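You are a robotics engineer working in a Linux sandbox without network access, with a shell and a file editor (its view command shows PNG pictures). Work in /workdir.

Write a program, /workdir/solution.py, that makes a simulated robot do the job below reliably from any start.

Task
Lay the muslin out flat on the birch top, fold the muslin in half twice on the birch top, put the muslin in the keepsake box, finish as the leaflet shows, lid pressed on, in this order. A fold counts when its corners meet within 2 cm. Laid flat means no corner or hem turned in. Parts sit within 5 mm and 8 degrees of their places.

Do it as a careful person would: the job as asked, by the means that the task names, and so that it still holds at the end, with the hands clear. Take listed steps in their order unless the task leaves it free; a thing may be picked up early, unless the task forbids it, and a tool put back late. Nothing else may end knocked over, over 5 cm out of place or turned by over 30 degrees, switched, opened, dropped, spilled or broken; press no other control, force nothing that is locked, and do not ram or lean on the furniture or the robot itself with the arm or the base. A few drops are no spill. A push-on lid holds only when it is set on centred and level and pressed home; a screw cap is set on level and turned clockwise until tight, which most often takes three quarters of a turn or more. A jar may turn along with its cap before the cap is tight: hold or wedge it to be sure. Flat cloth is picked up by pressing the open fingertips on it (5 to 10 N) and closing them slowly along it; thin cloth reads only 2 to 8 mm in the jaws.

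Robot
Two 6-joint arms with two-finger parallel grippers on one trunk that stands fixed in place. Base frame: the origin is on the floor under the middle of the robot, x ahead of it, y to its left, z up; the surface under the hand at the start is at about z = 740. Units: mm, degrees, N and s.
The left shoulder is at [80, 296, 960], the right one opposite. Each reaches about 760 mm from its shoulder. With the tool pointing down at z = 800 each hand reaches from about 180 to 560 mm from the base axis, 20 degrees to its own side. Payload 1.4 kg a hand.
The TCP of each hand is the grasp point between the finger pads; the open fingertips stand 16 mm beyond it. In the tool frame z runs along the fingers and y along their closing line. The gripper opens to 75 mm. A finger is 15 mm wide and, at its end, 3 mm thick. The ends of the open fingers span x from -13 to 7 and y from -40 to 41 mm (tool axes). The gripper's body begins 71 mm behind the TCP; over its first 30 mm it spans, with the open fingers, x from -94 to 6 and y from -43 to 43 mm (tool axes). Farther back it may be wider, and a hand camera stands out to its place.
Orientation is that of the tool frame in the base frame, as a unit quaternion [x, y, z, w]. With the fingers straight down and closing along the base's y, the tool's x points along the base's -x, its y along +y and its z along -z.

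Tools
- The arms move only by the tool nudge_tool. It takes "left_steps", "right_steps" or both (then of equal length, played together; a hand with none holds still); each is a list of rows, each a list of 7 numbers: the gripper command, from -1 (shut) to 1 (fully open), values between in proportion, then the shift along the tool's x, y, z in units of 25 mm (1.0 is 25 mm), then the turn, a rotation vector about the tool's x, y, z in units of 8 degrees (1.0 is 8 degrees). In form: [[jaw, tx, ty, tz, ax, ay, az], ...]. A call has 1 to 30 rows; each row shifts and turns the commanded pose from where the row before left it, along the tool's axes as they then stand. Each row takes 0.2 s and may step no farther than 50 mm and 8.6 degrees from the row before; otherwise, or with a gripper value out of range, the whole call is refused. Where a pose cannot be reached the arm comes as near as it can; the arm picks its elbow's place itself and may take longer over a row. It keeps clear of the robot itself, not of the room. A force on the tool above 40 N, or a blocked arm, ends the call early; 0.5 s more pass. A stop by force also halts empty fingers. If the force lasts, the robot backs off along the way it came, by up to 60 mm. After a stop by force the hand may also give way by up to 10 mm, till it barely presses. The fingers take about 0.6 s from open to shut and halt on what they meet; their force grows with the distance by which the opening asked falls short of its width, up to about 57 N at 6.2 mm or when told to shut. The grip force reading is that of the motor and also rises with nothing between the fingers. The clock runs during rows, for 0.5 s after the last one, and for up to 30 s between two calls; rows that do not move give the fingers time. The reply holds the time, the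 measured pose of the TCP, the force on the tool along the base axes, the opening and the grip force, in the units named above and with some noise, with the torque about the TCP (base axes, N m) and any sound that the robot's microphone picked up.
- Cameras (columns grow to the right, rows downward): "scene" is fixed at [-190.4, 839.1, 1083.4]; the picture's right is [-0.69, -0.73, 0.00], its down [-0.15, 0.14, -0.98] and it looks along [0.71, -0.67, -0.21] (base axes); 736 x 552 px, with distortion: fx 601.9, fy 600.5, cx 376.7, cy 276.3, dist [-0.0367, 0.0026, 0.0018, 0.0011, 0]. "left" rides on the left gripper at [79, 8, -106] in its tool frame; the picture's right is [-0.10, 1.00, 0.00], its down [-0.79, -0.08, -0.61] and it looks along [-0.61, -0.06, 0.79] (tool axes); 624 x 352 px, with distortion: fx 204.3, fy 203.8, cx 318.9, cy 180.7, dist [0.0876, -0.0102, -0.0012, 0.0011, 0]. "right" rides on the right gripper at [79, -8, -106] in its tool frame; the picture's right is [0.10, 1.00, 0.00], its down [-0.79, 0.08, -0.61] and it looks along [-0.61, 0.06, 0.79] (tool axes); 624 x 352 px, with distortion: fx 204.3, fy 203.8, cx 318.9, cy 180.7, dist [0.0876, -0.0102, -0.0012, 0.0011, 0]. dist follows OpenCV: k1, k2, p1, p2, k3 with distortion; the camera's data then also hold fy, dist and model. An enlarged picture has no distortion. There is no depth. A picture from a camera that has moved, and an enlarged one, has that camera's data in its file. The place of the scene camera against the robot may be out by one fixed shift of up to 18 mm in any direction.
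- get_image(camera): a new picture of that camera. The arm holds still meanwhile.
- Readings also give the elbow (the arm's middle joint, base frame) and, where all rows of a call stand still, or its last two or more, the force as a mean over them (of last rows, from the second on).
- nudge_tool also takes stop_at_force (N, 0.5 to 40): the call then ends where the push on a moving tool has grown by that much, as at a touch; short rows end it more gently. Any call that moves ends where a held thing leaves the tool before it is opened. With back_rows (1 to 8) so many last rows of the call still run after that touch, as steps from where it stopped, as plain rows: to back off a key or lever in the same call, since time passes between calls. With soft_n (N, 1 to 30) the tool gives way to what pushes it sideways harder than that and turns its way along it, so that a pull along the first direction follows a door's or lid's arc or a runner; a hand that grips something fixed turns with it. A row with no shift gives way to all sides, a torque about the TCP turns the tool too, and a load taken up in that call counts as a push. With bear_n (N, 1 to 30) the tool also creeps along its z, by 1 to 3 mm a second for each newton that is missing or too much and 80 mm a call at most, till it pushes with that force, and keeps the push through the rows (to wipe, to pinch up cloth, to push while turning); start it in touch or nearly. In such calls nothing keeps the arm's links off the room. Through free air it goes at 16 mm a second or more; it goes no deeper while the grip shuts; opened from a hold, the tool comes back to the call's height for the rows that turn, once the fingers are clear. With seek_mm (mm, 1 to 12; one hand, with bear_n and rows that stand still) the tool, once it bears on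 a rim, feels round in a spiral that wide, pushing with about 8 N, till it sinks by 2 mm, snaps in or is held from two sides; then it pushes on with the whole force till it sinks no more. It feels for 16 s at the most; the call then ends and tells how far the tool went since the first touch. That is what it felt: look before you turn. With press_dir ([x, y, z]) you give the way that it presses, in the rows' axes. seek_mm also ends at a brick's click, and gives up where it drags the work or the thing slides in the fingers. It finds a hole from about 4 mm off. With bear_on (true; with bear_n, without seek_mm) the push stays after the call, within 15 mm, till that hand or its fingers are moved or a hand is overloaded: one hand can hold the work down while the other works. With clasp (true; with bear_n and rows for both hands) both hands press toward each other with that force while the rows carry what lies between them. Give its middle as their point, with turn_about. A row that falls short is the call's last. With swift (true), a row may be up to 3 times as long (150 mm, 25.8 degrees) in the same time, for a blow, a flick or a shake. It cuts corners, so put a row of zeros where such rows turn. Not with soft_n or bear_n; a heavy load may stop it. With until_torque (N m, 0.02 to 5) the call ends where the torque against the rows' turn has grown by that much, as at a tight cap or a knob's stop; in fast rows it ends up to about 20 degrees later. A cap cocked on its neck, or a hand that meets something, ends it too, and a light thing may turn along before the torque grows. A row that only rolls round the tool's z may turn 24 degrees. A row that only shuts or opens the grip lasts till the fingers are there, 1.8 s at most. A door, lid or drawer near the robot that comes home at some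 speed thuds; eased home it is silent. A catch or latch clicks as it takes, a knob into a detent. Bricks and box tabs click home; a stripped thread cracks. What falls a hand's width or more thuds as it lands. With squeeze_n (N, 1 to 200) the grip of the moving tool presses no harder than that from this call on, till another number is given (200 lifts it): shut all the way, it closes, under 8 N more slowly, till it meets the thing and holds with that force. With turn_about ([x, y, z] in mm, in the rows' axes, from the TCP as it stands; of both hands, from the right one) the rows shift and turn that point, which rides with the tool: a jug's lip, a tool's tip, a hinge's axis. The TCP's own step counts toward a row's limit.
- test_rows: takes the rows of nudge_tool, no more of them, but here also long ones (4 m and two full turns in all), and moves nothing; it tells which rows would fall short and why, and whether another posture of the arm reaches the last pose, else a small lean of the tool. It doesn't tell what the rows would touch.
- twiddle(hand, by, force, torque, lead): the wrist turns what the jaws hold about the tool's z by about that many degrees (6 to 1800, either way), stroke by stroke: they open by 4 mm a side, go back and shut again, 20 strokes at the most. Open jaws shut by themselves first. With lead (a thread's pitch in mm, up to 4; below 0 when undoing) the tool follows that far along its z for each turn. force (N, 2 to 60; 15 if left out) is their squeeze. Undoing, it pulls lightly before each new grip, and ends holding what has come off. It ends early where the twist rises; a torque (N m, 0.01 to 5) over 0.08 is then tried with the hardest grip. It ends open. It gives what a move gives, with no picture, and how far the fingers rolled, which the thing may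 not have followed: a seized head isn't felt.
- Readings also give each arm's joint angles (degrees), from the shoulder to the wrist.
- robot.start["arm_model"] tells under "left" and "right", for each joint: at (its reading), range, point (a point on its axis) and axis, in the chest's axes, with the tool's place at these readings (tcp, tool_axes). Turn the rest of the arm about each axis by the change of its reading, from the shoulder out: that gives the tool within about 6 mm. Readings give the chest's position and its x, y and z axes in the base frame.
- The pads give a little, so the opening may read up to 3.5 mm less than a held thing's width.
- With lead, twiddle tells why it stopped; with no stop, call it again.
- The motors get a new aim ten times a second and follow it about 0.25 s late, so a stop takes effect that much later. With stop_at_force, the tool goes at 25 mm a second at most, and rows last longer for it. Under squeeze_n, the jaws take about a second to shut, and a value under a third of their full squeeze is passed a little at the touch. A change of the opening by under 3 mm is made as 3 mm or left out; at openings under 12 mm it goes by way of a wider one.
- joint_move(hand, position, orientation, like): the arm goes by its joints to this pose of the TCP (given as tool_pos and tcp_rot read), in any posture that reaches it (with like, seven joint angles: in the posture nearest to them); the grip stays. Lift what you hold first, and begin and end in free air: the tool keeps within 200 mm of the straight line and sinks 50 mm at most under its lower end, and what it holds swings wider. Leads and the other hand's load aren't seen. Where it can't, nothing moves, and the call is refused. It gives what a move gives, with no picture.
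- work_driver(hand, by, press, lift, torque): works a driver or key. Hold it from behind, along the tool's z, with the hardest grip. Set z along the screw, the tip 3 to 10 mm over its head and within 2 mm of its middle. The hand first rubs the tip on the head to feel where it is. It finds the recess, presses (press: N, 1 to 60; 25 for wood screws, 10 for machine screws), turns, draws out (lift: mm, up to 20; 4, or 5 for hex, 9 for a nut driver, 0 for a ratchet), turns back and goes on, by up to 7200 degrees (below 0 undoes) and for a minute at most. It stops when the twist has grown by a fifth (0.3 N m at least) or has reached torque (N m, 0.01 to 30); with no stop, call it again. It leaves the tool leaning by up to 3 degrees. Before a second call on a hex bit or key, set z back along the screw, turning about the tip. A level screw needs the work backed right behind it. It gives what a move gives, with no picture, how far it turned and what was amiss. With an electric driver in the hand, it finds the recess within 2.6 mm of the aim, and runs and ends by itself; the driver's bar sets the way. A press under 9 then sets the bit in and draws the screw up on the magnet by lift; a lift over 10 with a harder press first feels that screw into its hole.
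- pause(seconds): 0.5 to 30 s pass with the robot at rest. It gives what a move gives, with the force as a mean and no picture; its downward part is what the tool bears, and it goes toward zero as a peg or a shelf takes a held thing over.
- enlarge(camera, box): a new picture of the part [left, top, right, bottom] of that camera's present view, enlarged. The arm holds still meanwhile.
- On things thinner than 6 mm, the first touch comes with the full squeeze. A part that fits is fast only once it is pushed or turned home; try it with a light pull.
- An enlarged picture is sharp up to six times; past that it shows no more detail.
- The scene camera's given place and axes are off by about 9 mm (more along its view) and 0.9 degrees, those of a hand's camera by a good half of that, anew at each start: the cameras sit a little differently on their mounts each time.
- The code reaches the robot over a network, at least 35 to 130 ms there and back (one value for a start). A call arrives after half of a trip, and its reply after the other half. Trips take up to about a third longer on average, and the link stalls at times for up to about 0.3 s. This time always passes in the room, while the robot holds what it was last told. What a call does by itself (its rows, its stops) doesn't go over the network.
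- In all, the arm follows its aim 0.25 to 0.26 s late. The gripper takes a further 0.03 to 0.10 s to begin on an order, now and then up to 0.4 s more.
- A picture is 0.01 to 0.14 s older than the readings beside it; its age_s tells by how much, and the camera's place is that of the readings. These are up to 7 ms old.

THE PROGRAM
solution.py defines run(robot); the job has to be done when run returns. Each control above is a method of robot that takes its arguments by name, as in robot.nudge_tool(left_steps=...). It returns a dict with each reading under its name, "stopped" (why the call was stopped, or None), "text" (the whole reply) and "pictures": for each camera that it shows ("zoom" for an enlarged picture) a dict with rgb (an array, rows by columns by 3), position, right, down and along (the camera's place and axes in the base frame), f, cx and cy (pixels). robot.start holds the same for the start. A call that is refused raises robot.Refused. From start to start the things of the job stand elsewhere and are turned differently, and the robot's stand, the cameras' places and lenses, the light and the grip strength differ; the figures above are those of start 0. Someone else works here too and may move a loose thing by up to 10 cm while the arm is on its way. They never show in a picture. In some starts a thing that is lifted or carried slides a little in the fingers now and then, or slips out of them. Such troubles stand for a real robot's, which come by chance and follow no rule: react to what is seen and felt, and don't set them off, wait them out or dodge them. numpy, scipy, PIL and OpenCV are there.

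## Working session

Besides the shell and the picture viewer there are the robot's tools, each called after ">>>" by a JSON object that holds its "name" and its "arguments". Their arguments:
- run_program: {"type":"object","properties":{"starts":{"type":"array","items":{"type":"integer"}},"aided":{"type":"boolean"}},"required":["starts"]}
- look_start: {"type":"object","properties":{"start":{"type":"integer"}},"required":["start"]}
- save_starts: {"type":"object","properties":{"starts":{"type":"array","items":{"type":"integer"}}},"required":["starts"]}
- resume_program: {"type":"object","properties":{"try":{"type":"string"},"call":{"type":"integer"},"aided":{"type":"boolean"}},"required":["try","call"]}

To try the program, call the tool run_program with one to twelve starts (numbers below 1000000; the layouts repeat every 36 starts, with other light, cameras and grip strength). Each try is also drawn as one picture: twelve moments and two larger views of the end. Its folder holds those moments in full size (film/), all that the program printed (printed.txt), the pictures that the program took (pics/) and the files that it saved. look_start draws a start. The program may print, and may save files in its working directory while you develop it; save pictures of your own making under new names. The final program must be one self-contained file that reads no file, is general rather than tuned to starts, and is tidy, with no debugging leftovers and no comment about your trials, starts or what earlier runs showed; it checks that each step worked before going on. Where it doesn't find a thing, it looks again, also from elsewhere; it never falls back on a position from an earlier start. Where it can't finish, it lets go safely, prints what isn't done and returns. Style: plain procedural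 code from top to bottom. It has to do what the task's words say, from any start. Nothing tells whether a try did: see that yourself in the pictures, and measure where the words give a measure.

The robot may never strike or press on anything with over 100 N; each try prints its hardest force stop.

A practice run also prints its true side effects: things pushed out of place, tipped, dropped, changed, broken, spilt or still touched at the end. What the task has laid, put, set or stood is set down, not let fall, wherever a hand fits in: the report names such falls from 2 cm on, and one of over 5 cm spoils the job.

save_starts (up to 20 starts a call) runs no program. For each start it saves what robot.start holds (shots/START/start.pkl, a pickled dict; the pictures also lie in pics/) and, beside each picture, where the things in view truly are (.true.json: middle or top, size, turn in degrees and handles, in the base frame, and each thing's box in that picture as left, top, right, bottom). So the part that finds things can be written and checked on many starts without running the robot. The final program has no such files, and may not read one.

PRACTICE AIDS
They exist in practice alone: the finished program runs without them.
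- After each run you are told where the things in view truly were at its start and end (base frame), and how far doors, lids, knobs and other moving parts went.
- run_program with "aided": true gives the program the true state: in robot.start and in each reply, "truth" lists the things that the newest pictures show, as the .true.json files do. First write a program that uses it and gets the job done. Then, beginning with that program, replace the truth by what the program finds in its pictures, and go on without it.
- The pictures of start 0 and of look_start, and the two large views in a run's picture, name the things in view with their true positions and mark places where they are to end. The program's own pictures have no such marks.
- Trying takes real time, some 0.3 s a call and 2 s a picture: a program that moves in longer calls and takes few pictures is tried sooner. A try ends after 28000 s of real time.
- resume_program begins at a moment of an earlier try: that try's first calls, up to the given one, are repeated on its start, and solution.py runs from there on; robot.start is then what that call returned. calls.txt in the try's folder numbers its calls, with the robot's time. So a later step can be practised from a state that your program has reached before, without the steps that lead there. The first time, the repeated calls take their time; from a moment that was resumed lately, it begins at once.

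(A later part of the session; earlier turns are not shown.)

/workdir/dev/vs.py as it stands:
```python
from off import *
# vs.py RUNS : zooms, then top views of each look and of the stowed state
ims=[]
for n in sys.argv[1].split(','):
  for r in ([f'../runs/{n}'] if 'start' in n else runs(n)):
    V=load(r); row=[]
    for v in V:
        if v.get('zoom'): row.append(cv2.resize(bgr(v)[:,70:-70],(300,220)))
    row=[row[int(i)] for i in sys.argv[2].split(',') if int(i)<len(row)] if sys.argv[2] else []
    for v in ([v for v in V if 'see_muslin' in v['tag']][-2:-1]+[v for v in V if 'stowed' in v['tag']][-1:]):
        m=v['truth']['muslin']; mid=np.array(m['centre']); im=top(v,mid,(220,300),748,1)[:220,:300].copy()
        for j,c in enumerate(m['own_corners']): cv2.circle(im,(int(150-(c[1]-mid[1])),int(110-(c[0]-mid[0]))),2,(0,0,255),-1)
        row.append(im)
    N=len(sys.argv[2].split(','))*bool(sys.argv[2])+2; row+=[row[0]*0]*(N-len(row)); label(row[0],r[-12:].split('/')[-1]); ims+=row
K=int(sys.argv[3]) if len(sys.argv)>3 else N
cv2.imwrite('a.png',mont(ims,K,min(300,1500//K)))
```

>>> {"name": "run_program", "arguments": {"starts": [1,2,4,6,8,9,10,11,12,13,16,18], "aided": true}}

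```text
start 1: the program ran to its end; ended at 412 s after 307 calls; force stops 0; side effects: none; picture: runs/114_start1/film.png
truly, at the start (base frame, mm): muslin middle [498.0, 35.0, 757.0], its own corners [[409.0, 68.0, 747.0], [444.0, -17.0, 741.0], [557.0, -56.0, 743.0], [523.0, 100.0, 742.0]], 26% lying open; birch top top [536.0, -5.0, 740.0], turned -90.0 degrees; keepsake box inside top [375.0, 315.0, 744.0], turned -90.0 degrees; little tray middle [573.0, -213.0, 756.0], turned -110.0 degrees; tooth tin middle [591.0, -372.0, 758.0], turned -119.0 degrees; toy brick middle [407.0, -381.0, 758.0], turned 104.0 degrees; keepsake lid middle [345.0, -224.0, 769.0], turned -7.0 degrees; keepsake box middle [375.0, 315.0, 775.0], turned -90.0 degrees; lid board middle [435.0, -260.0, 743.0], turned -91.0 degrees
truly, at the end (base frame, mm): muslin middle [330.0, 421.0, 757.0], its own corners [[363.0, 487.0, 755.0], [387.0, 462.0, 759.0], [408.0, 456.0, 749.0], [359.0, 489.0, 745.0]], 20% lying open; birch top top [536.0, -5.0, 740.0], turned -90.0 degrees; keepsake box inside top [376.0, 424.0, 744.0], turned -90.0 degrees; little tray middle [573.0, -213.0, 756.0], turned -110.0 degrees; tooth tin middle [591.0, -372.0, 758.0], turned -119.0 degrees; toy brick middle [407.0, -381.0, 758.0], turned 104.0 degrees; keepsake lid middle [312.0, -235.0, 769.0], turned 0.0 degrees; keepsake box middle [376.0, 424.0, 775.0], turned -90.0 degrees; lid board middle [435.0, -260.0, 743.0], turned -91.0 degrees; leaflet middle [749.0, 470.0, 873.0], turned -90.0 degrees
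truly, parts that move: pink kit box left back ear turns from 90 (shut) to 0 (open) degrees: 0 at the start, 0 to 0 on the way, 0 at the end; pink kit box left lid wing turns from 90 (shut) to 0 (open) degrees: 0 at the start, 0 to 0 on the way, 0 at the end; pink kit box left side turns from 90 (shut) to 0 (open) degrees: -0 at the start, -0 to -0 on the way, -0 at the end; pink kit box left front ear turns from 90 (shut) to 0 (open) degrees: -0 at the start, -0 to -0 on the way, -0 at the end; pink kit box front wall turns from 90 (shut) to 0 (open) degrees: -0 at the start, -0 to -0 on the way, -0 at the end; pink kit box wall top turns from 90 (shut) to 0 (open) degrees: -0 at the start, -0 to -0 on the way, -0 at the end; pink kit box inner wall turns from 90 (shut) to 0 (open) degrees: -0 at the start, -0 to -0 on the way, -0 at the end; pink kit box back wall turns from 90 (shut) to 0 (open) degrees: -0 at the start, -0 to -0 on the way, -0 at the end

start 2: the program ran to its end; ended at 264 s after 215 calls; force stops 0; side effects: none; picture: runs/114_start2/film.png
truly, at the start (base frame, mm): muslin middle [455.0, 46.0, 760.0], its own corners [[371.0, 82.0, 749.0], [409.0, -1.0, 741.0], [529.0, 8.0, 742.0], [467.0, 124.0, 741.0]], 22% lying open; birch top top [536.0, -5.0, 740.0], turned -90.0 degrees; keepsake box inside top [375.0, 315.0, 744.0], turned -90.0 degrees; little tray middle [561.0, -171.0, 756.0], turned -114.0 degrees; tooth tin middle [568.0, -422.0, 756.0], turned 80.0 degrees; toy brick middle [460.0, -394.0, 758.0], turned -90.0 degrees; keepsake lid middle [348.0, -226.0, 769.0], turned 95.0 degrees; keepsake box middle [375.0, 315.0, 775.0], turned -90.0 degrees; lid board middle [440.0, -275.0, 743.0], turned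 -90.0 degrees
truly, at the end (base frame, mm): muslin middle [389.0, 103.0, 747.0], its own corners [[454.0, 163.0, 743.0], [433.0, 196.0, 761.0], [489.0, 17.0, 741.0], [440.0, 182.0, 745.0]], 34% lying open; birch top top [536.0, -5.0, 740.0], turned -90.0 degrees; keepsake box inside top [377.0, 421.0, 744.0], turned -90.0 degrees; little tray middle [561.0, -171.0, 756.0], turned -114.0 degrees; tooth tin middle [568.0, -422.0, 756.0], turned 80.0 degrees; toy brick middle [460.0, -394.0, 758.0], turned -90.0 degrees; keepsake lid middle [312.0, -241.0, 768.0], turned 90.0 degrees; keepsake box middle [377.0, 421.0, 775.0], turned -90.0 degrees; lid board middle [440.0, -275.0, 743.0], turned -90.0 degrees

start 4: the program ran to its end; ended at 410 s after 322 calls; force stops 1, the hardest at 42 N; side effects: none; picture: runs/114_start4/film.png
truly, at the start (base frame, mm): muslin middle [514.0, 34.0, 763.0], its own corners [[431.0, 76.0, 760.0], [471.0, -1.0, 741.0], [568.0, -50.0, 742.0], [497.0, 100.0, 740.0]], 21% lying open; birch top top [536.0, -5.0, 740.0], turned -90.0 degrees; keepsake box inside top [375.0, 315.0, 744.0], turned -90.0 degrees; little tray middle [588.0, -254.0, 756.0], turned -96.0 degrees; tooth tin middle [528.0, -412.0, 758.0], turned -38.0 degrees; toy brick middle [424.0, -370.0, 758.0], turned 82.0 degrees; keepsake lid middle [405.0, -198.0, 769.0], turned 16.0 degrees; keepsake box middle [375.0, 315.0, 775.0], turned -90.0 degrees; lid board middle [460.0, -272.0, 743.0], turned -96.0 degrees
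truly, at the end (base frame, mm): muslin middle [451.0, 109.0, 743.0], its own corners [[361.0, -55.0, 741.0], [617.0, 25.0, 741.0], [491.0, 253.0, 741.0], [318.0, 199.0, 753.0]], 90% lying open; birch top top [536.0, -5.0, 740.0], turned -90.0 degrees; keepsake box inside top [377.0, 421.0, 744.0], turned -90.0 degrees; little tray middle [589.0, -254.0, 756.0], turned -96.0 degrees; tooth tin middle [528.0, -412.0, 758.0], turned -38.0 degrees; toy brick middle [424.0, -370.0, 758.0], turned 82.0 degrees; keepsake lid middle [310.0, -224.0, 768.0], turned 0.0 degrees; keepsake box middle [377.0, 421.0, 775.0], turned -90.0 degrees; lid board middle [460.0, -272.0, 743.0], turned -96.0 degrees; pink baby t-shirt middle [741.0, 88.0, 770.0], its own corners (two of the hem, then the upper outer ends) [[681.0, 52.0, 742.0], [722.0, 73.0, 741.0], [817.0, 38.0, 744.0], [698.0, 179.0, 741.0]], the middle of its top edge [816.0, 132.0, 749.0], 24% lying open

start 6: the program ran to its end; ended at 328 s after 264 calls; force stops 0; side effects: none; picture: runs/114_start6/film.png
truly, at the start (base frame, mm): muslin middle [468.0, 30.0, 758.0], its own corners [[371.0, 55.0, 746.0], [412.0, -16.0, 740.0], [520.0, -63.0, 741.0], [474.0, 125.0, 741.0]], 27% lying open; birch top top [536.0, -5.0, 740.0], turned -90.0 degrees; keepsake box inside top [375.0, 315.0, 744.0], turned -90.0 degrees; little tray middle [572.0, -196.0, 756.0], turned -84.0 degrees; tooth tin middle [584.0, -338.0, 758.0], turned -84.0 degrees; toy brick middle [520.0, -377.0, 757.0], turned -95.0 degrees; keepsake lid middle [400.0, -223.0, 769.0], turned -84.0 degrees; keepsake box middle [375.0, 315.0, 775.0], turned -90.0 degrees; lid board middle [451.0, -242.0, 743.0], turned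 -84.0 degrees
truly, at the end (base frame, mm): muslin middle [384.0, 114.0, 746.0], its own corners [[442.0, 191.0, 742.0], [425.0, 198.0, 764.0], [490.0, 72.0, 741.0], [410.0, 187.0, 741.0]], 32% lying open; birch top top [536.0, -5.0, 740.0], turned -90.0 degrees; little tray middle [572.0, -196.0, 756.0], turned -84.0 degrees; tooth tin middle [584.0, -338.0, 758.0], turned -84.0 degrees; toy brick middle [520.0, -377.0, 756.0], turned -95.0 degrees; keepsake lid middle [310.0, -243.0, 769.0], turned -90.0 degrees; keepsake box middle [378.0, 423.0, 775.0], turned -90.0 degrees; lid board middle [451.0, -242.0, 743.0], turned -84.0 degrees; room light switch middle [300.0, -483.0, 1150.0], slid to -0.0 (shut 0.0, open 4.0); leaflet middle [748.0, -255.0, 873.0], turned -91.0 degrees
truly, parts that move: room light switch slides from 0 (shut) to 4 (open) mm: -0 at the start, -0 to -0 on the way, -0 at the end

start 8: the program ran to its end; ended at 269 s after 225 calls; force stops 0; side effects: none; picture: runs/114_start8/film.png
truly, at the start (base frame, mm): muslin middle [442.0, 42.0, 759.0], its own corners [[354.0, 62.0, 745.0], [389.0, 0.0, 741.0], [499.0, -11.0, 741.0], [450.0, 140.0, 741.0]], 22% lying open; birch top top [536.0, -5.0, 740.0], turned -90.0 degrees; keepsake box inside top [375.0, 315.0, 744.0], turned -90.0 degrees; little tray middle [590.0, -187.0, 756.0], turned 88.0 degrees; tooth tin middle [554.0, -401.0, 758.0], turned -119.0 degrees; toy brick middle [599.0, -337.0, 758.0], turned -117.0 degrees; keepsake lid middle [413.0, -205.0, 769.0], turned 0.0 degrees; keepsake box middle [375.0, 315.0, 775.0], turned -90.0 degrees; lid board middle [461.0, -268.0, 743.0], turned -91.0 degrees
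truly, at the end (base frame, mm): muslin middle [365.0, 339.0, 767.0], its own corners [[428.0, 246.0, 741.0], [393.0, 429.0, 744.0], [420.0, 442.0, 751.0], [429.0, 250.0, 741.0]], 37% lying open; birch top top [536.0, -5.0, 740.0], turned -90.0 degrees; keepsake box inside top [378.0, 424.0, 744.0], turned -90.0 degrees; little tray middle [590.0, -187.0, 756.0], turned 88.0 degrees; tooth tin middle [554.0, -401.0, 758.0], turned -119.0 degrees; toy brick middle [599.0, -337.0, 758.0], turned -117.0 degrees; keepsake lid middle [313.0, -241.0, 769.0], turned 0.0 degrees; keepsake box middle [378.0, 424.0, 775.0], turned -90.0 degrees; room light switch middle [300.0, -483.0, 1150.0], slid to -0.0 (shut 0.0, open 4.0); lid board middle [461.0, -268.0, 743.0], turned -91.0 degrees; leaflet middle [749.0, 470.0, 873.0], turned -90.0 degrees
truly, parts that move: room light switch slides from 0 (shut) to 4 (open) mm: -0 at the start, -0 to -0 on the way, -0 at the end

start 9: the program ran to its end; ended at 291 s after 236 calls; force stops 0; side effects: none; picture: runs/114_start9/film.png
truly, at the start (base frame, mm): muslin middle [491.0, 53.0, 760.0], its own corners [[400.0, 66.0, 744.0], [431.0, 9.0, 741.0], [547.0, -12.0, 741.0], [534.0, 155.0, 741.0]], 24% lying open; birch top top [536.0, -5.0, 740.0], turned -90.0 degrees; keepsake box inside top [375.0, 315.0, 744.0], turned -90.0 degrees; little tray middle [575.0, -263.0, 756.0], turned -92.0 degrees; tooth tin middle [566.0, -405.0, 758.0], turned -92.0 degrees; toy brick middle [374.0, -385.0, 758.0], turned -169.0 degrees; keepsake lid middle [392.0, -177.0, 768.0], turned -7.0 degrees; keepsake box middle [375.0, 315.0, 775.0], turned -90.0 degrees; lid board middle [448.0, -290.0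, 743.0], turned -92.0 degrees
truly, at the end (base frame, mm): muslin middle [355.0, 330.0, 766.0], its own corners [[424.0, 237.0, 741.0], [380.0, 409.0, 745.0], [408.0, 437.0, 745.0], [423.0, 238.0, 742.0]], 37% lying open; birch top top [536.0, -5.0, 740.0], turned -90.0 degrees; keepsake box inside top [377.0, 424.0, 744.0], turned -90.0 degrees; little tray middle [575.0, -263.0, 756.0], turned -92.0 degrees; tooth tin middle [566.0, -405.0, 758.0], turned -92.0 degrees; toy brick middle [374.0, -385.0, 758.0], turned -169.0 degrees; keepsake lid middle [311.0, -239.0, 768.0], turned 0.0 degrees; keepsake box middle [377.0, 424.0, 775.0], turned -90.0 degrees; lid board middle [448.0, -290.0, 743.0], turned -92.0 degrees; leaflet middle [749.0, 470.0, 873.0], turned -90.0 degrees
truly, parts that move: room light switch slides from 0 (shut) to 4 (open) mm: -0 at the start, -0 to -0 on the way, -0 at the end

start 10: the program ran to its end; ended at 313 s after 259 calls; force stops 0; side effects: none; picture: runs/114_start10/film.png
truly, at the start (base frame, mm): muslin middle [463.0, 54.0, 761.0], its own corners [[390.0, 97.0, 749.0], [410.0, 12.0, 741.0], [514.0, 1.0, 786.0], [470.0, 131.0, 741.0]], 20% lying open; birch top top [536.0, -5.0, 740.0], turned -90.0 degrees; keepsake box inside top [375.0, 315.0, 744.0], turned -90.0 degrees; little tray middle [591.0, -220.0, 756.0], turned -86.0 degrees; tooth tin middle [588.0, -398.0, 756.0], turned -64.0 degrees; toy brick middle [497.0, -404.0, 756.0], turned 149.0 degrees; keepsake lid middle [418.0, -239.0, 769.0], turned -86.0 degrees; keepsake box middle [375.0, 315.0, 775.0], turned -90.0 degrees; lid board middle [468.0, -260.0, 743.0], turned -86.0 degrees; room light switch middle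 [300.0, -483.0, 1150.0], slid to -0.0 (shut 0.0, open 4.0)
truly, at the end (base frame, mm): muslin middle [370.0, 115.0, 748.0], its own corners [[420.0, 195.0, 741.0], [382.0, 211.0, 744.0], [489.0, 78.0, 741.0], [409.0, 181.0, 742.0]], 33% lying open; birch top top [536.0, -5.0, 740.0], turned -90.0 degrees; keepsake box inside top [376.0, 423.0, 744.0], turned -90.0 degrees; little tray middle [591.0, -220.0, 756.0], turned -86.0 degrees; tooth tin middle [588.0, -398.0, 756.0], turned -64.0 degrees; toy brick middle [497.0, -404.0, 756.0], turned 149.0 degrees; keepsake lid middle [311.0, -242.0, 769.0], turned -90.0 degrees; keepsake box middle [376.0, 423.0, 775.0], turned -90.0 degrees; lid board middle [468.0, -260.0, 743.0], turned -86.0 degrees; room light switch middle [300.0, -483.0, 1150.0], slid to -0.0 (shut 0.0, open 4.0)
truly, parts that move: room light switch slides from 0 (shut) to 4 (open) mm: -0 at the start, -0 to -0 on the way, -0 at the end; pink kit box left front ear turns from 90 (shut) to 0 (open) degrees: -0 at the start, -0 to -0 on the way, -0 at the end; pink kit box left back ear turns from 90 (shut) to 0 (open) degrees: 0 at the start, 0 to 0 on the way, 0 at the end; pink kit box left lid wing turns from 90 (shut) to 0 (open) degrees: 0 at the start, 0 to 0 on the way, 0 at the end; pink kit box left side turns from 90 (shut) to 0 (open) degrees: -0 at the start, -0 to -0 on the way, -0 at the end; pink kit box lid turns from 90 (shut) to 0 (open) degrees: -0 at the start, -0 to -0 on the way, -0 at the end

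start 11: the program ran to its end; ended at 375 s after 290 calls; force stops 0; side effects: none; picture: runs/114_start11/film.png
truly, at the start (base frame, mm): muslin middle [515.0, 37.0, 758.0], its own corners [[415.0, 50.0, 749.0], [471.0, -8.0, 741.0], [569.0, -49.0, 742.0], [557.0, 141.0, 741.0]], 25% lying open; birch top top [536.0, -5.0, 740.0], turned -90.0 degrees; keepsake box inside top [375.0, 315.0, 744.0], turned -90.0 degrees; little tray middle [566.0, -243.0, 756.0], turned -90.0 degrees; tooth tin middle [609.0, -409.0, 757.0], turned 171.0 degrees; toy brick middle [493.0, -388.0, 758.0], turned 83.0 degrees; keepsake lid middle [392.0, -250.0, 769.0], turned -90.0 degrees; keepsake box middle [375.0, 315.0, 775.0], turned -90.0 degrees; lid board middle [440.0, -275.0, 743.0], turned -90.0 degrees; room light switch middle [300.0, -483.0, 1150.0], slid to -0.0 (shut 0.0, open 4.0)
truly, at the end (base frame, mm): muslin middle [471.0, 83.0, 743.0], its own corners [[321.0, -15.0, 758.0], [379.0, 236.0, 741.0], [630.0, 180.0, 741.0], [485.0, -16.0, 741.0]], 84% lying open; birch top top [536.0, -5.0, 740.0], turned -90.0 degrees; little tray middle [566.0, -243.0, 756.0], turned -90.0 degrees; tooth tin middle [609.0, -409.0, 757.0], turned 171.0 degrees; toy brick middle [493.0, -388.0, 758.0], turned 84.0 degrees; keepsake lid middle [311.0, -241.0, 768.0], turned -90.0 degrees; pink baby t-shirt middle [741.0, 88.0, 770.0], its own corners (two of the hem, then the upper outer ends) [[681.0, 52.0, 742.0], [722.0, 73.0, 741.0], [817.0, 38.0, 744.0], [698.0, 179.0, 741.0]], the middle of its top edge [816.0, 132.0, 749.0], 24% lying open; lid board middle [440.0, -275.0, 743.0], turned -90.0 degrees; leaflet middle [749.0, 470.0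, 873.0], turned -90.0 degrees; leaflet middle [749.0, -275.0, 873.0], turned -90.0 degrees; keepsake box middle [379.0, 424.0, 775.0], turned -90.0 degrees
truly, parts that move: room light switch slides from 0 (shut) to 4 (open) mm: -0 at the start, -0 to -0 on the way, -0 at the end
EXC RuntimeError: not flat

start 12: the program ran to its end; ended at 446 s after 348 calls; force stops 0; side effects: none; picture: runs/114_start12/film.png
truly, at the start (base frame, mm): muslin middle [470.0, 42.0, 763.0], its own corners [[390.0, 89.0, 741.0], [411.0, -9.0, 740.0], [523.0, 19.0, 741.0], [496.0, 148.0, 741.0]], 23% lying open; birch top top [536.0, -5.0, 740.0], turned -90.0 degrees; keepsake box inside top [375.0, 315.0, 744.0], turned -90.0 degrees; little tray middle [580.0, -253.0, 756.0], turned -91.0 degrees; tooth tin middle [574.0, -395.0, 758.0], turned -91.0 degrees; toy brick middle [472.0, -402.0, 758.0], turned -91.0 degrees; keepsake lid middle [403.0, -177.0, 769.0], turned -72.0 degrees; room light switch middle [300.0, -483.0, 1150.0], slid to -0.0 (shut 0.0, open 4.0); keepsake box middle [375.0, 315.0, 775.0], turned -90.0 degrees; lid board middle [454.0, -283.0, 743.0], turned -91.0 degrees
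truly, at the end (base frame, mm): muslin middle [385.0, 110.0, 747.0], its own corners [[433.0, 188.0, 745.0], [439.0, 32.0, 742.0], [418.0, 209.0, 762.0], [441.0, 164.0, 754.0]], 30% lying open; birch top top [536.0, -5.0, 740.0], turned -90.0 degrees; keepsake box inside top [374.0, 423.0, 744.0], turned -90.0 degrees; little tray middle [580.0, -253.0, 756.0], turned -91.0 degrees; tooth tin middle [574.0, -395.0, 758.0], turned -91.0 degrees; toy brick middle [472.0, -402.0, 758.0], turned -91.0 degrees; keepsake lid middle [310.0, -242.0, 768.0], turned -90.0 degrees; keepsake box middle [374.0, 423.0, 775.0], turned -90.0 degrees; lid board middle [454.0, -283.0, 743.0], turned -91.0 degrees; leaflet middle [740.0, -262.0, 873.0], turned -89.0 degrees; room light switch middle [300.0, -483.0, 1150.0], slid to -0.0 (shut 0.0, open 4.0)
truly, parts that move: room light switch slides from 0 (shut) to 4 (open) mm: -0 at the start, -0 to -0 on the way, -0 at the end

start 13: the program ran to its end; ended at 411 s after 335 calls; force stops 0; side effects: none; picture: runs/114_start13/film.png
truly, at the start (base frame, mm): muslin middle [485.0, 45.0, 759.0], its own corners [[396.0, 64.0, 747.0], [437.0, -2.0, 741.0], [545.0, -30.0, 742.0], [504.0, 133.0, 741.0]], 22% lying open; birch top top [536.0, -5.0, 740.0], turned -90.0 degrees; keepsake box inside top [375.0, 315.0, 744.0], turned -90.0 degrees; little tray middle [591.0, -236.0, 756.0], turned -92.0 degrees; tooth tin middle [558.0, -413.0, 756.0], turned 14.0 degrees; toy brick middle [388.0, -386.0, 758.0], turned -66.0 degrees; keepsake lid middle [415.0, -204.0, 769.0], turned 13.0 degrees; keepsake box middle [375.0, 315.0, 775.0], turned -90.0 degrees; lid board middle [465.0, -265.0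, 743.0], turned -92.0 degrees
truly, at the end (base frame, mm): muslin middle [362.0, 334.0, 766.0], its own corners [[432.0, 243.0, 741.0], [419.0, 429.0, 755.0], [414.0, 447.0, 753.0], [415.0, 257.0, 742.0]], 37% lying open; birch top top [536.0, -5.0, 740.0], turned -90.0 degrees; keepsake box inside top [378.0, 421.0, 744.0], turned -90.0 degrees; little tray middle [591.0, -236.0, 756.0], turned -92.0 degrees; tooth tin middle [558.0, -413.0, 756.0], turned 14.0 degrees; toy brick middle [388.0, -385.0, 758.0], turned -66.0 degrees; keepsake lid middle [310.0, -239.0, 769.0], turned 0.0 degrees; keepsake box middle [378.0, 421.0, 775.0], turned -90.0 degrees; lid board middle [465.0, -265.0, 743.0], turned -92.0 degrees; leaflet middle [749.0, 470.0, 873.0], turned -90.0 degrees

start 16: the program ran to its end; ended at 414 s after 327 calls; force stops 0; side effects: none; picture: runs/114_start16/film.png
truly, at the start (base frame, mm): muslin middle [489.0, 46.0, 761.0], its own corners [[403.0, 66.0, 745.0], [440.0, 1.0, 741.0], [566.0, -9.0, 742.0], [494.0, 128.0, 741.0]], 24% lying open; birch top top [536.0, -5.0, 740.0], turned -90.0 degrees; keepsake box inside top [375.0, 315.0, 744.0], turned -90.0 degrees; little tray middle [570.0, -246.0, 756.0], turned -92.0 degrees; tooth tin middle [539.0, -412.0, 758.0], turned -157.0 degrees; toy brick middle [356.0, -399.0, 758.0], turned 177.0 degrees; keepsake lid middle [357.0, -167.0, 768.0], turned -3.0 degrees; keepsake box middle [375.0, 315.0, 775.0], turned -90.0 degrees; lid board middle [443.0, -275.0, 743.0], turned -92.0 degrees
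truly, at the end (base frame, mm): muslin middle [379.0, 110.0, 746.0], its own corners [[422.0, 196.0, 747.0], [452.0, 41.0, 751.0], [427.0, 191.0, 746.0], [433.0, 184.0, 754.0]], 31% lying open; birch top top [536.0, -5.0, 740.0], turned -90.0 degrees; keepsake box inside top [378.0, 422.0, 744.0], turned -90.0 degrees; little tray middle [570.0, -246.0, 756.0], turned -92.0 degrees; tooth tin middle [538.0, -412.0, 758.0], turned -157.0 degrees; toy brick middle [356.0, -398.0, 758.0], turned 177.0 degrees; keepsake lid middle [310.0, -241.0, 769.0], turned 0.0 degrees; keepsake box middle [378.0, 422.0, 775.0], turned -90.0 degrees; lid board middle [443.0, -275.0, 743.0], turned -92.0 degrees; room light switch middle [300.0, -483.0, 1150.0], slid to -0.0 (shut 0.0, open 4.0)
truly, parts that move: room light switch slides from 0 (shut) to 4 (open) mm: -0 at the start, -0 to -0 on the way, -0 at the end

start 18: the program ran to its end; ended at 402 s after 308 calls; force stops 0; side effects: none; picture: runs/114_start18/film.png
truly, at the start (base frame, mm): muslin middle [524.0, 38.0, 762.0], its own corners [[455.0, 72.0, 741.0], [487.0, -14.0, 741.0], [573.0, -34.0, 800.0], [522.0, 155.0, 741.0]], 22% lying open; birch top top [536.0, -5.0, 740.0], turned -90.0 degrees; keepsake box inside top [375.0, 315.0, 744.0], turned -90.0 degrees; little tray middle [566.0, -243.0, 756.0], turned -90.0 degrees; tooth tin middle [599.0, -416.0, 757.0], turned -138.0 degrees; toy brick middle [409.0, -375.0, 758.0], turned -123.0 degrees; keepsake lid middle [360.0, -184.0, 768.0], turned 102.0 degrees; room light switch middle [300.0, -483.0, 1150.0], slid to -0.0 (shut 0.0, open 4.0); keepsake box middle [375.0, 315.0, 775.0], turned -90.0 degrees; lid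 board middle [440.0, -275.0, 743.0], turned -90.0 degrees
truly, at the end (base frame, mm): muslin middle [392.0, 84.0, 746.0], its own corners [[411.0, 187.0, 747.0], [533.0, -6.0, 741.0], [349.0, 122.0, 743.0], [332.0, 129.0, 761.0]], 58% lying open; birch top top [536.0, -5.0, 740.0], turned -90.0 degrees; keepsake box inside top [377.0, 424.0, 744.0], turned -90.0 degrees; little tray middle [566.0, -243.0, 756.0], turned -90.0 degrees; tooth tin middle [599.0, -416.0, 757.0], turned -138.0 degrees; toy brick middle [409.0, -375.0, 758.0], turned -123.0 degrees; keepsake lid middle [311.0, -229.0, 768.0], turned 90.0 degrees; keepsake box middle [377.0, 424.0, 775.0], turned -90.0 degrees; lid board middle [440.0, -275.0, 743.0], turned -90.0 degrees
truly, parts that move: room light switch slides from 0 (shut) to 4 (open) mm: -0 at the start, -0 to -0 on the way, -0 at the end; pink kit box left lid wing turns from 90 (shut) to 0 (open) degrees: 0 at the start, 0 to 0 on the way, 0 at the end; pink kit box lid turns from 90 (shut) to 0 (open) degrees: -0 at the start, -0 to -0 on the way, -0 at the end; pink kit box lid flap turns from 90 (shut) to 0 (open) degrees: 0 at the start, 0 to 0 on the way, 0 at the end
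EXC RuntimeError: not flat
```

```bash
cd /workdir/dev; python3 st3.py 114 | cut -c1-420; grep -h -A22 variant ../runs/114_start{1,2,8}/out.txt | grep -v "MARK\|pressed" | cut -c1-200
```

```text
1 0:.26 s-1 L 1:.77 s-1 x l 2:.86 g[-2,5,2,4] x l 3:.89 g[-5,3,9,8] L 4:.88 s-1 L 5:.97 g[7,1,5,16] FLAT (((19, 44, 0), 1)) 6:.95 g[-3,1,8,19] F 7:.49 g[6,5,7,10] once [256 274  11  25 250 269.] F 8:.26 g[7,6,3,4] twice [33 21  9 16 28 15.] F stowed [35 55 11 24 41 59.]
2 0:.22 s-1 L 1:.81 s1 L 2:.97 g[5,9,3,9] FLAT (((19, 44, 12), 1)) !R 3:.96 g[-0,1,4,11] F 4:.5 g[2,-1,3,8] once [272 268   8  13 276 272.] F 5:.34 twice [ 43 150  24 189  22 172.]
4 !F 0:.21 s-1 x l 1:.23 s-1 x l 2:.27 s-1 L 3:.39 s-1 L 4:.56 s-1 L 5:.88 g[10,-1,13,12] x l 6:.92 g[11,3,3,11] FLAT (((19, 44, 12), 1)) 7:.89 g[8,3,4,15] x f 8:.9 g[9,8,10,12] once [268 334 258 260 346 182.]
6 0:.27 s-1 L 1:.57 s-1 x l 2:.61 s-1 L 3:.84 s-1 L 4:.93 g[7,-1,5,8] FLAT (((19, 44, 17), 1)) 5:.93 g[3,-2,5,8] F 6:.49 g[3,6,5,3] once [271 274  31   8 269 271.] F 7:.32 twice [ 29 128  32 144  30 140.]
8 0:.22 s-1 L 1:.7 s1 L 2:.96 g[10,4,4,8] FLAT (((19, 44, 12), 0)) 3:.94 g[1,3,6,10] F 4:.52 g[3,4,3,11] once [272 277  14   7 259 264.] F 5:.26 g[17,4,1,7] twice [35  5  9 34 29  7.] F stowed [186 196   4  31 183 192.]
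9 0:.24 s-1 L 1:.58 s1 L 2:.98 g[1,3,4,7] FLAT (((19, 44, 17), 0)) 3:.97 g[-1,4,4,6] F 4:.51 g[2,4,2,6] once [273 279   7   7 268 274.] F 5:.25 g[5,3,4,3] twice [2 8 6 6 5 6.] F stowed [178 201   2  40 176 200.]
10 0:.2 s-1 x l 1:.21 s-1 L 2:.59 s-1 L 3:.82 s-1 L 4:.96 g[8,2,5,8] FLAT (((19, 44, 0), 0)) 5:.91 g[-1,2,8,9] F 6:.49 g[7,1,2,12] once [274 264  19  28 257 248.] F 7:.33 twice [ 41 136  18 171  40 130.]
11 0:.25 s-1 x l 1:.27 s1 L 2:.65 s1 L 3:.7 s1 L 4:.76 s fetch_muslin -> None 5:.32 s-1 L 6:.95 g[5,10,5,36] x l 7:.86 g[5,16,12,18] x l 8:.84 g[5,16,21,7] s-1 x l flat') flat
12 0:.23 s1 L 1:.65 s-1 x l 2:.69 s-1 L 3:.66 s-1 L 4:.9 g[7,22,14,22] L 5:.8 s-1 L 6:.92 g[2,13,14,21] L 7:.84 s-1 L 8:.94 g[1,12,12,19] FLAT (((19, 44, 17), 1)) !R 9:.92 g[1,6,13,23] F 10:.48 g[6,7,7,5] once [266 258  13  13 259 250.] F 11:.3 twice [156  31  27 179 133  51.]
13 0:.22 g[18,13,2,6] s-1 !S L 1:.27 s-1 x l 2:.28 s-1 L 3:.51 s-1 L 4:.75 s1 L 5:.84 g[5,3,15,23] L 6:.97 g[10,5,5,10] FLAT (((19, 44, 12), 0)) 7:.96 g[9,2,7,13] F 8:.5 g[3,5,12,10] once [267 276  26   9 253 262.] F 9:.26 g[15,2,8,4] twice [18 26 27 17 35 33.] F stowed [187 205  22  19 173 190.]
16 0:.24 g[26,9,2,10] s-1 x l 1:.24 s-1 x l 2:.26 s-1 L 3:.58 s-1 L 4:.89 g[,5,-15,,8,,7] L 5:.87 s-1 L 6:.96 g[8,5,4,10] FLAT (((19, 44, 17), 0)) 7:.94 g[7,3,5,12] F 8:.49 g[5,6,8,14] once [260 273  19  16 247 260.] F 9:.31 twice [158   7  18 152 144  12.]
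18 0:.22 s-1 x l 1:.25 s-1 x l 2:.25 s-1 L 3:.43 s1 L 4:.46 s1 L 5:.46 s1 L 6:.47 s-1 L 7:.71 s-1 l 8:.27 s-1 L flat') flat
[236 t298] variant ((19, 44, 0), 1)
[244 t310] crimped muslin (550,239,1) (532,-16,1) (312,-35,28) (293,222,9) 0.89 768.0 {}
[252 t317] look 6 muslin (551,239,1) (532,-15,1) (289,-38,5) (287,222,10) 0.95 752.0 {}
[252 t317]    area 0.97 size [271.8 279. ] gaps [-3.  1.  8. 19.] off
[259 t330]   pinch True [(1.8, 18.2), (1.8, 55.2)] (array([418., 211., 757.]), -86, 8) (array([424., -23., 757.]), 90, 8)
[263 t338]   fold_once -> True
[266 t340] look 7 muslin (441,234,4) (417,-21,2) (433,-40,4) (432,229,1) 0.49 760.0 {}
[266 t340]    area 0.51 size [138.7 281.8] gaps [ 6.  5.  7. 10.] off
[266 t340] MEET once [256. 274.  11.  25. 250. 269.]
[279 t369]   pinch True [(1.5, 55.2), (75.0, 0.2)] (array([363., -27., 756.]), -1, 7)
[281 t369] pinched muslin (441,221,5) (406,-23,2) (418,-44,2) (432,221,3) 0.47 761.0 {}
[284 t374]    lip 14 end [360.3 186.  740. ] start [367.9 -75.9 740. ]
[287 t380]   fold_again -> True
[290 t383] look 8 muslin (435,189,1) (417,167,18) (418,182,12) (426,188,1) 0.26 766.0 {}
[290 t383]    area 0.25 size [141.2 137.6] gaps [7. 6. 3. 4.] off
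[290 t383] MEET twice [33. 21.  9. 16. 28. 15.]
--
[158 t181] variant ((19, 44, 12), 1)
[166 t196] crimped muslin (563,238,2) (548,-36,1) (296,-24,1) (301,244,1) 0.91 755.0 {}
[167 t196]   !! nudge_tool ["right hand out of reach, approached as far as the arm can: row 1 (row 1: the arm can't take that pose from this posture; short by 0.0 mm and 4.0 degrees)"] ['_run_module_a
[176 t205] look 3 muslin (563,237,2) (548,-36,1) (292,-25,1) (297,244,1) 0.96 754.0 {}
[176 t205]    area 0.97 size [274.  272.4] gaps [-0.  1.  4. 11.] off
[183 t218]   pinch True [(2.0, 21.6), (2.0, 23.2)] (array([428., 222., 757.]), -90, 8) (array([420., -10., 757.]), 86, 8)
[187 t226]   fold_once -> True
[190 t228] look 4 muslin (440,219,5) (406,-51,3) (418,-48,8) (434,224,5) 0.5 754.0 {}
[190 t228]    area 0.50 size [139.6 279.8] gaps [ 2. -1.  3.  8.] off
[190 t228] MEET once [272. 268.   8.  13. 276. 272.]
[204 t251]   pinch True [(2.0, 7.8), (74.8, 0.1)] (array([349., -29., 756.]), -3, 7)
[206 t251] pinched muslin (443,203,6) (389,-42,20) (410,-53,11) (437,213,6) 0.48 770.0 {}
[209 t255]    lip 11 end [377.2 186.7 740. ] start [350.9 -74.5 740. ]
[212 t261]   fold_again -> True
[215 t264] look 5 muslin (454,163,3) (433,196,21) (489,17,1) (440,182,5) 0.34 771.0 {}
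[215 t264]    area 0.33 size [164.4 224.3] tips [([303, 78], 2.5), ([436, -14], 1.4), ([485, 21], 0.5), ([452, 160], 2.3), ([432, 193], 1.1), ([319, 188], 0.7)]
[215 t264] MEET twice [ 43. 150.  24. 189.  22. 172.]
--
[152 t176] variant ((19, 44, 12), 0)
[160 t188] crimped muslin (560,243,1) (563,-28,1) (305,-36,1) (298,221,1) 0.9 756.0 {}
[168 t195] look 3 muslin (560,243,1) (561,-29,1) (295,-31,1) (296,221,1) 0.94 755.0 {}
[168 t195]    area 0.96 size [273.4 274.7] gaps [ 1.  3.  6. 10.] off
[176 t205]   pinch True [(1.7, 54.2), (1.8, 54.2)] (array([428., 216., 757.]), -87, 8) (array([431., -16., 757.]), 89, 8)
[180 t213]   fold_once -> True
[183 t215] look 4 muslin (430,233,19) (433,-38,1) (428,-43,1) (428,221,13) 0.52 759.0 {}
[183 t215]    area 0.51 size [138.3 279.8] gaps [ 3.  4.  3. 11.] off
[183 t215] MEET once [272. 277.  14.   7. 259. 264.]
[197 t232]   pinch True [(2.0, 54.2), (75.0, 0.1)] (array([361., -30., 756.]), 0, 7)
[199 t232] pinched muslin (430,224,20) (423,-46,1) (415,-48,1) (427,214,13) 0.48 760.0 {}
[202 t236]    lip 9 end [362.5 192.4 740. ] start [366.  -75.8 740. ]
[205 t241]   fold_again -> True
[208 t244] look 5 muslin (428,191,16) (401,172,4) (430,186,16) (426,184,11) 0.26 764.0 {}
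[208 t244]    area 0.25 size [147. 138.] gaps [17.  4.  1.  7.] off
[208 t244] MEET twice [35.  5.  9. 34. 29.  7.]
```

```bash
cd /workdir/dev; python3 vs.py 114_start1,114_start2,114_start6,114_start8,114_start9,114_start13 0,1,2,3,4 7
```

```text
(no output)
```

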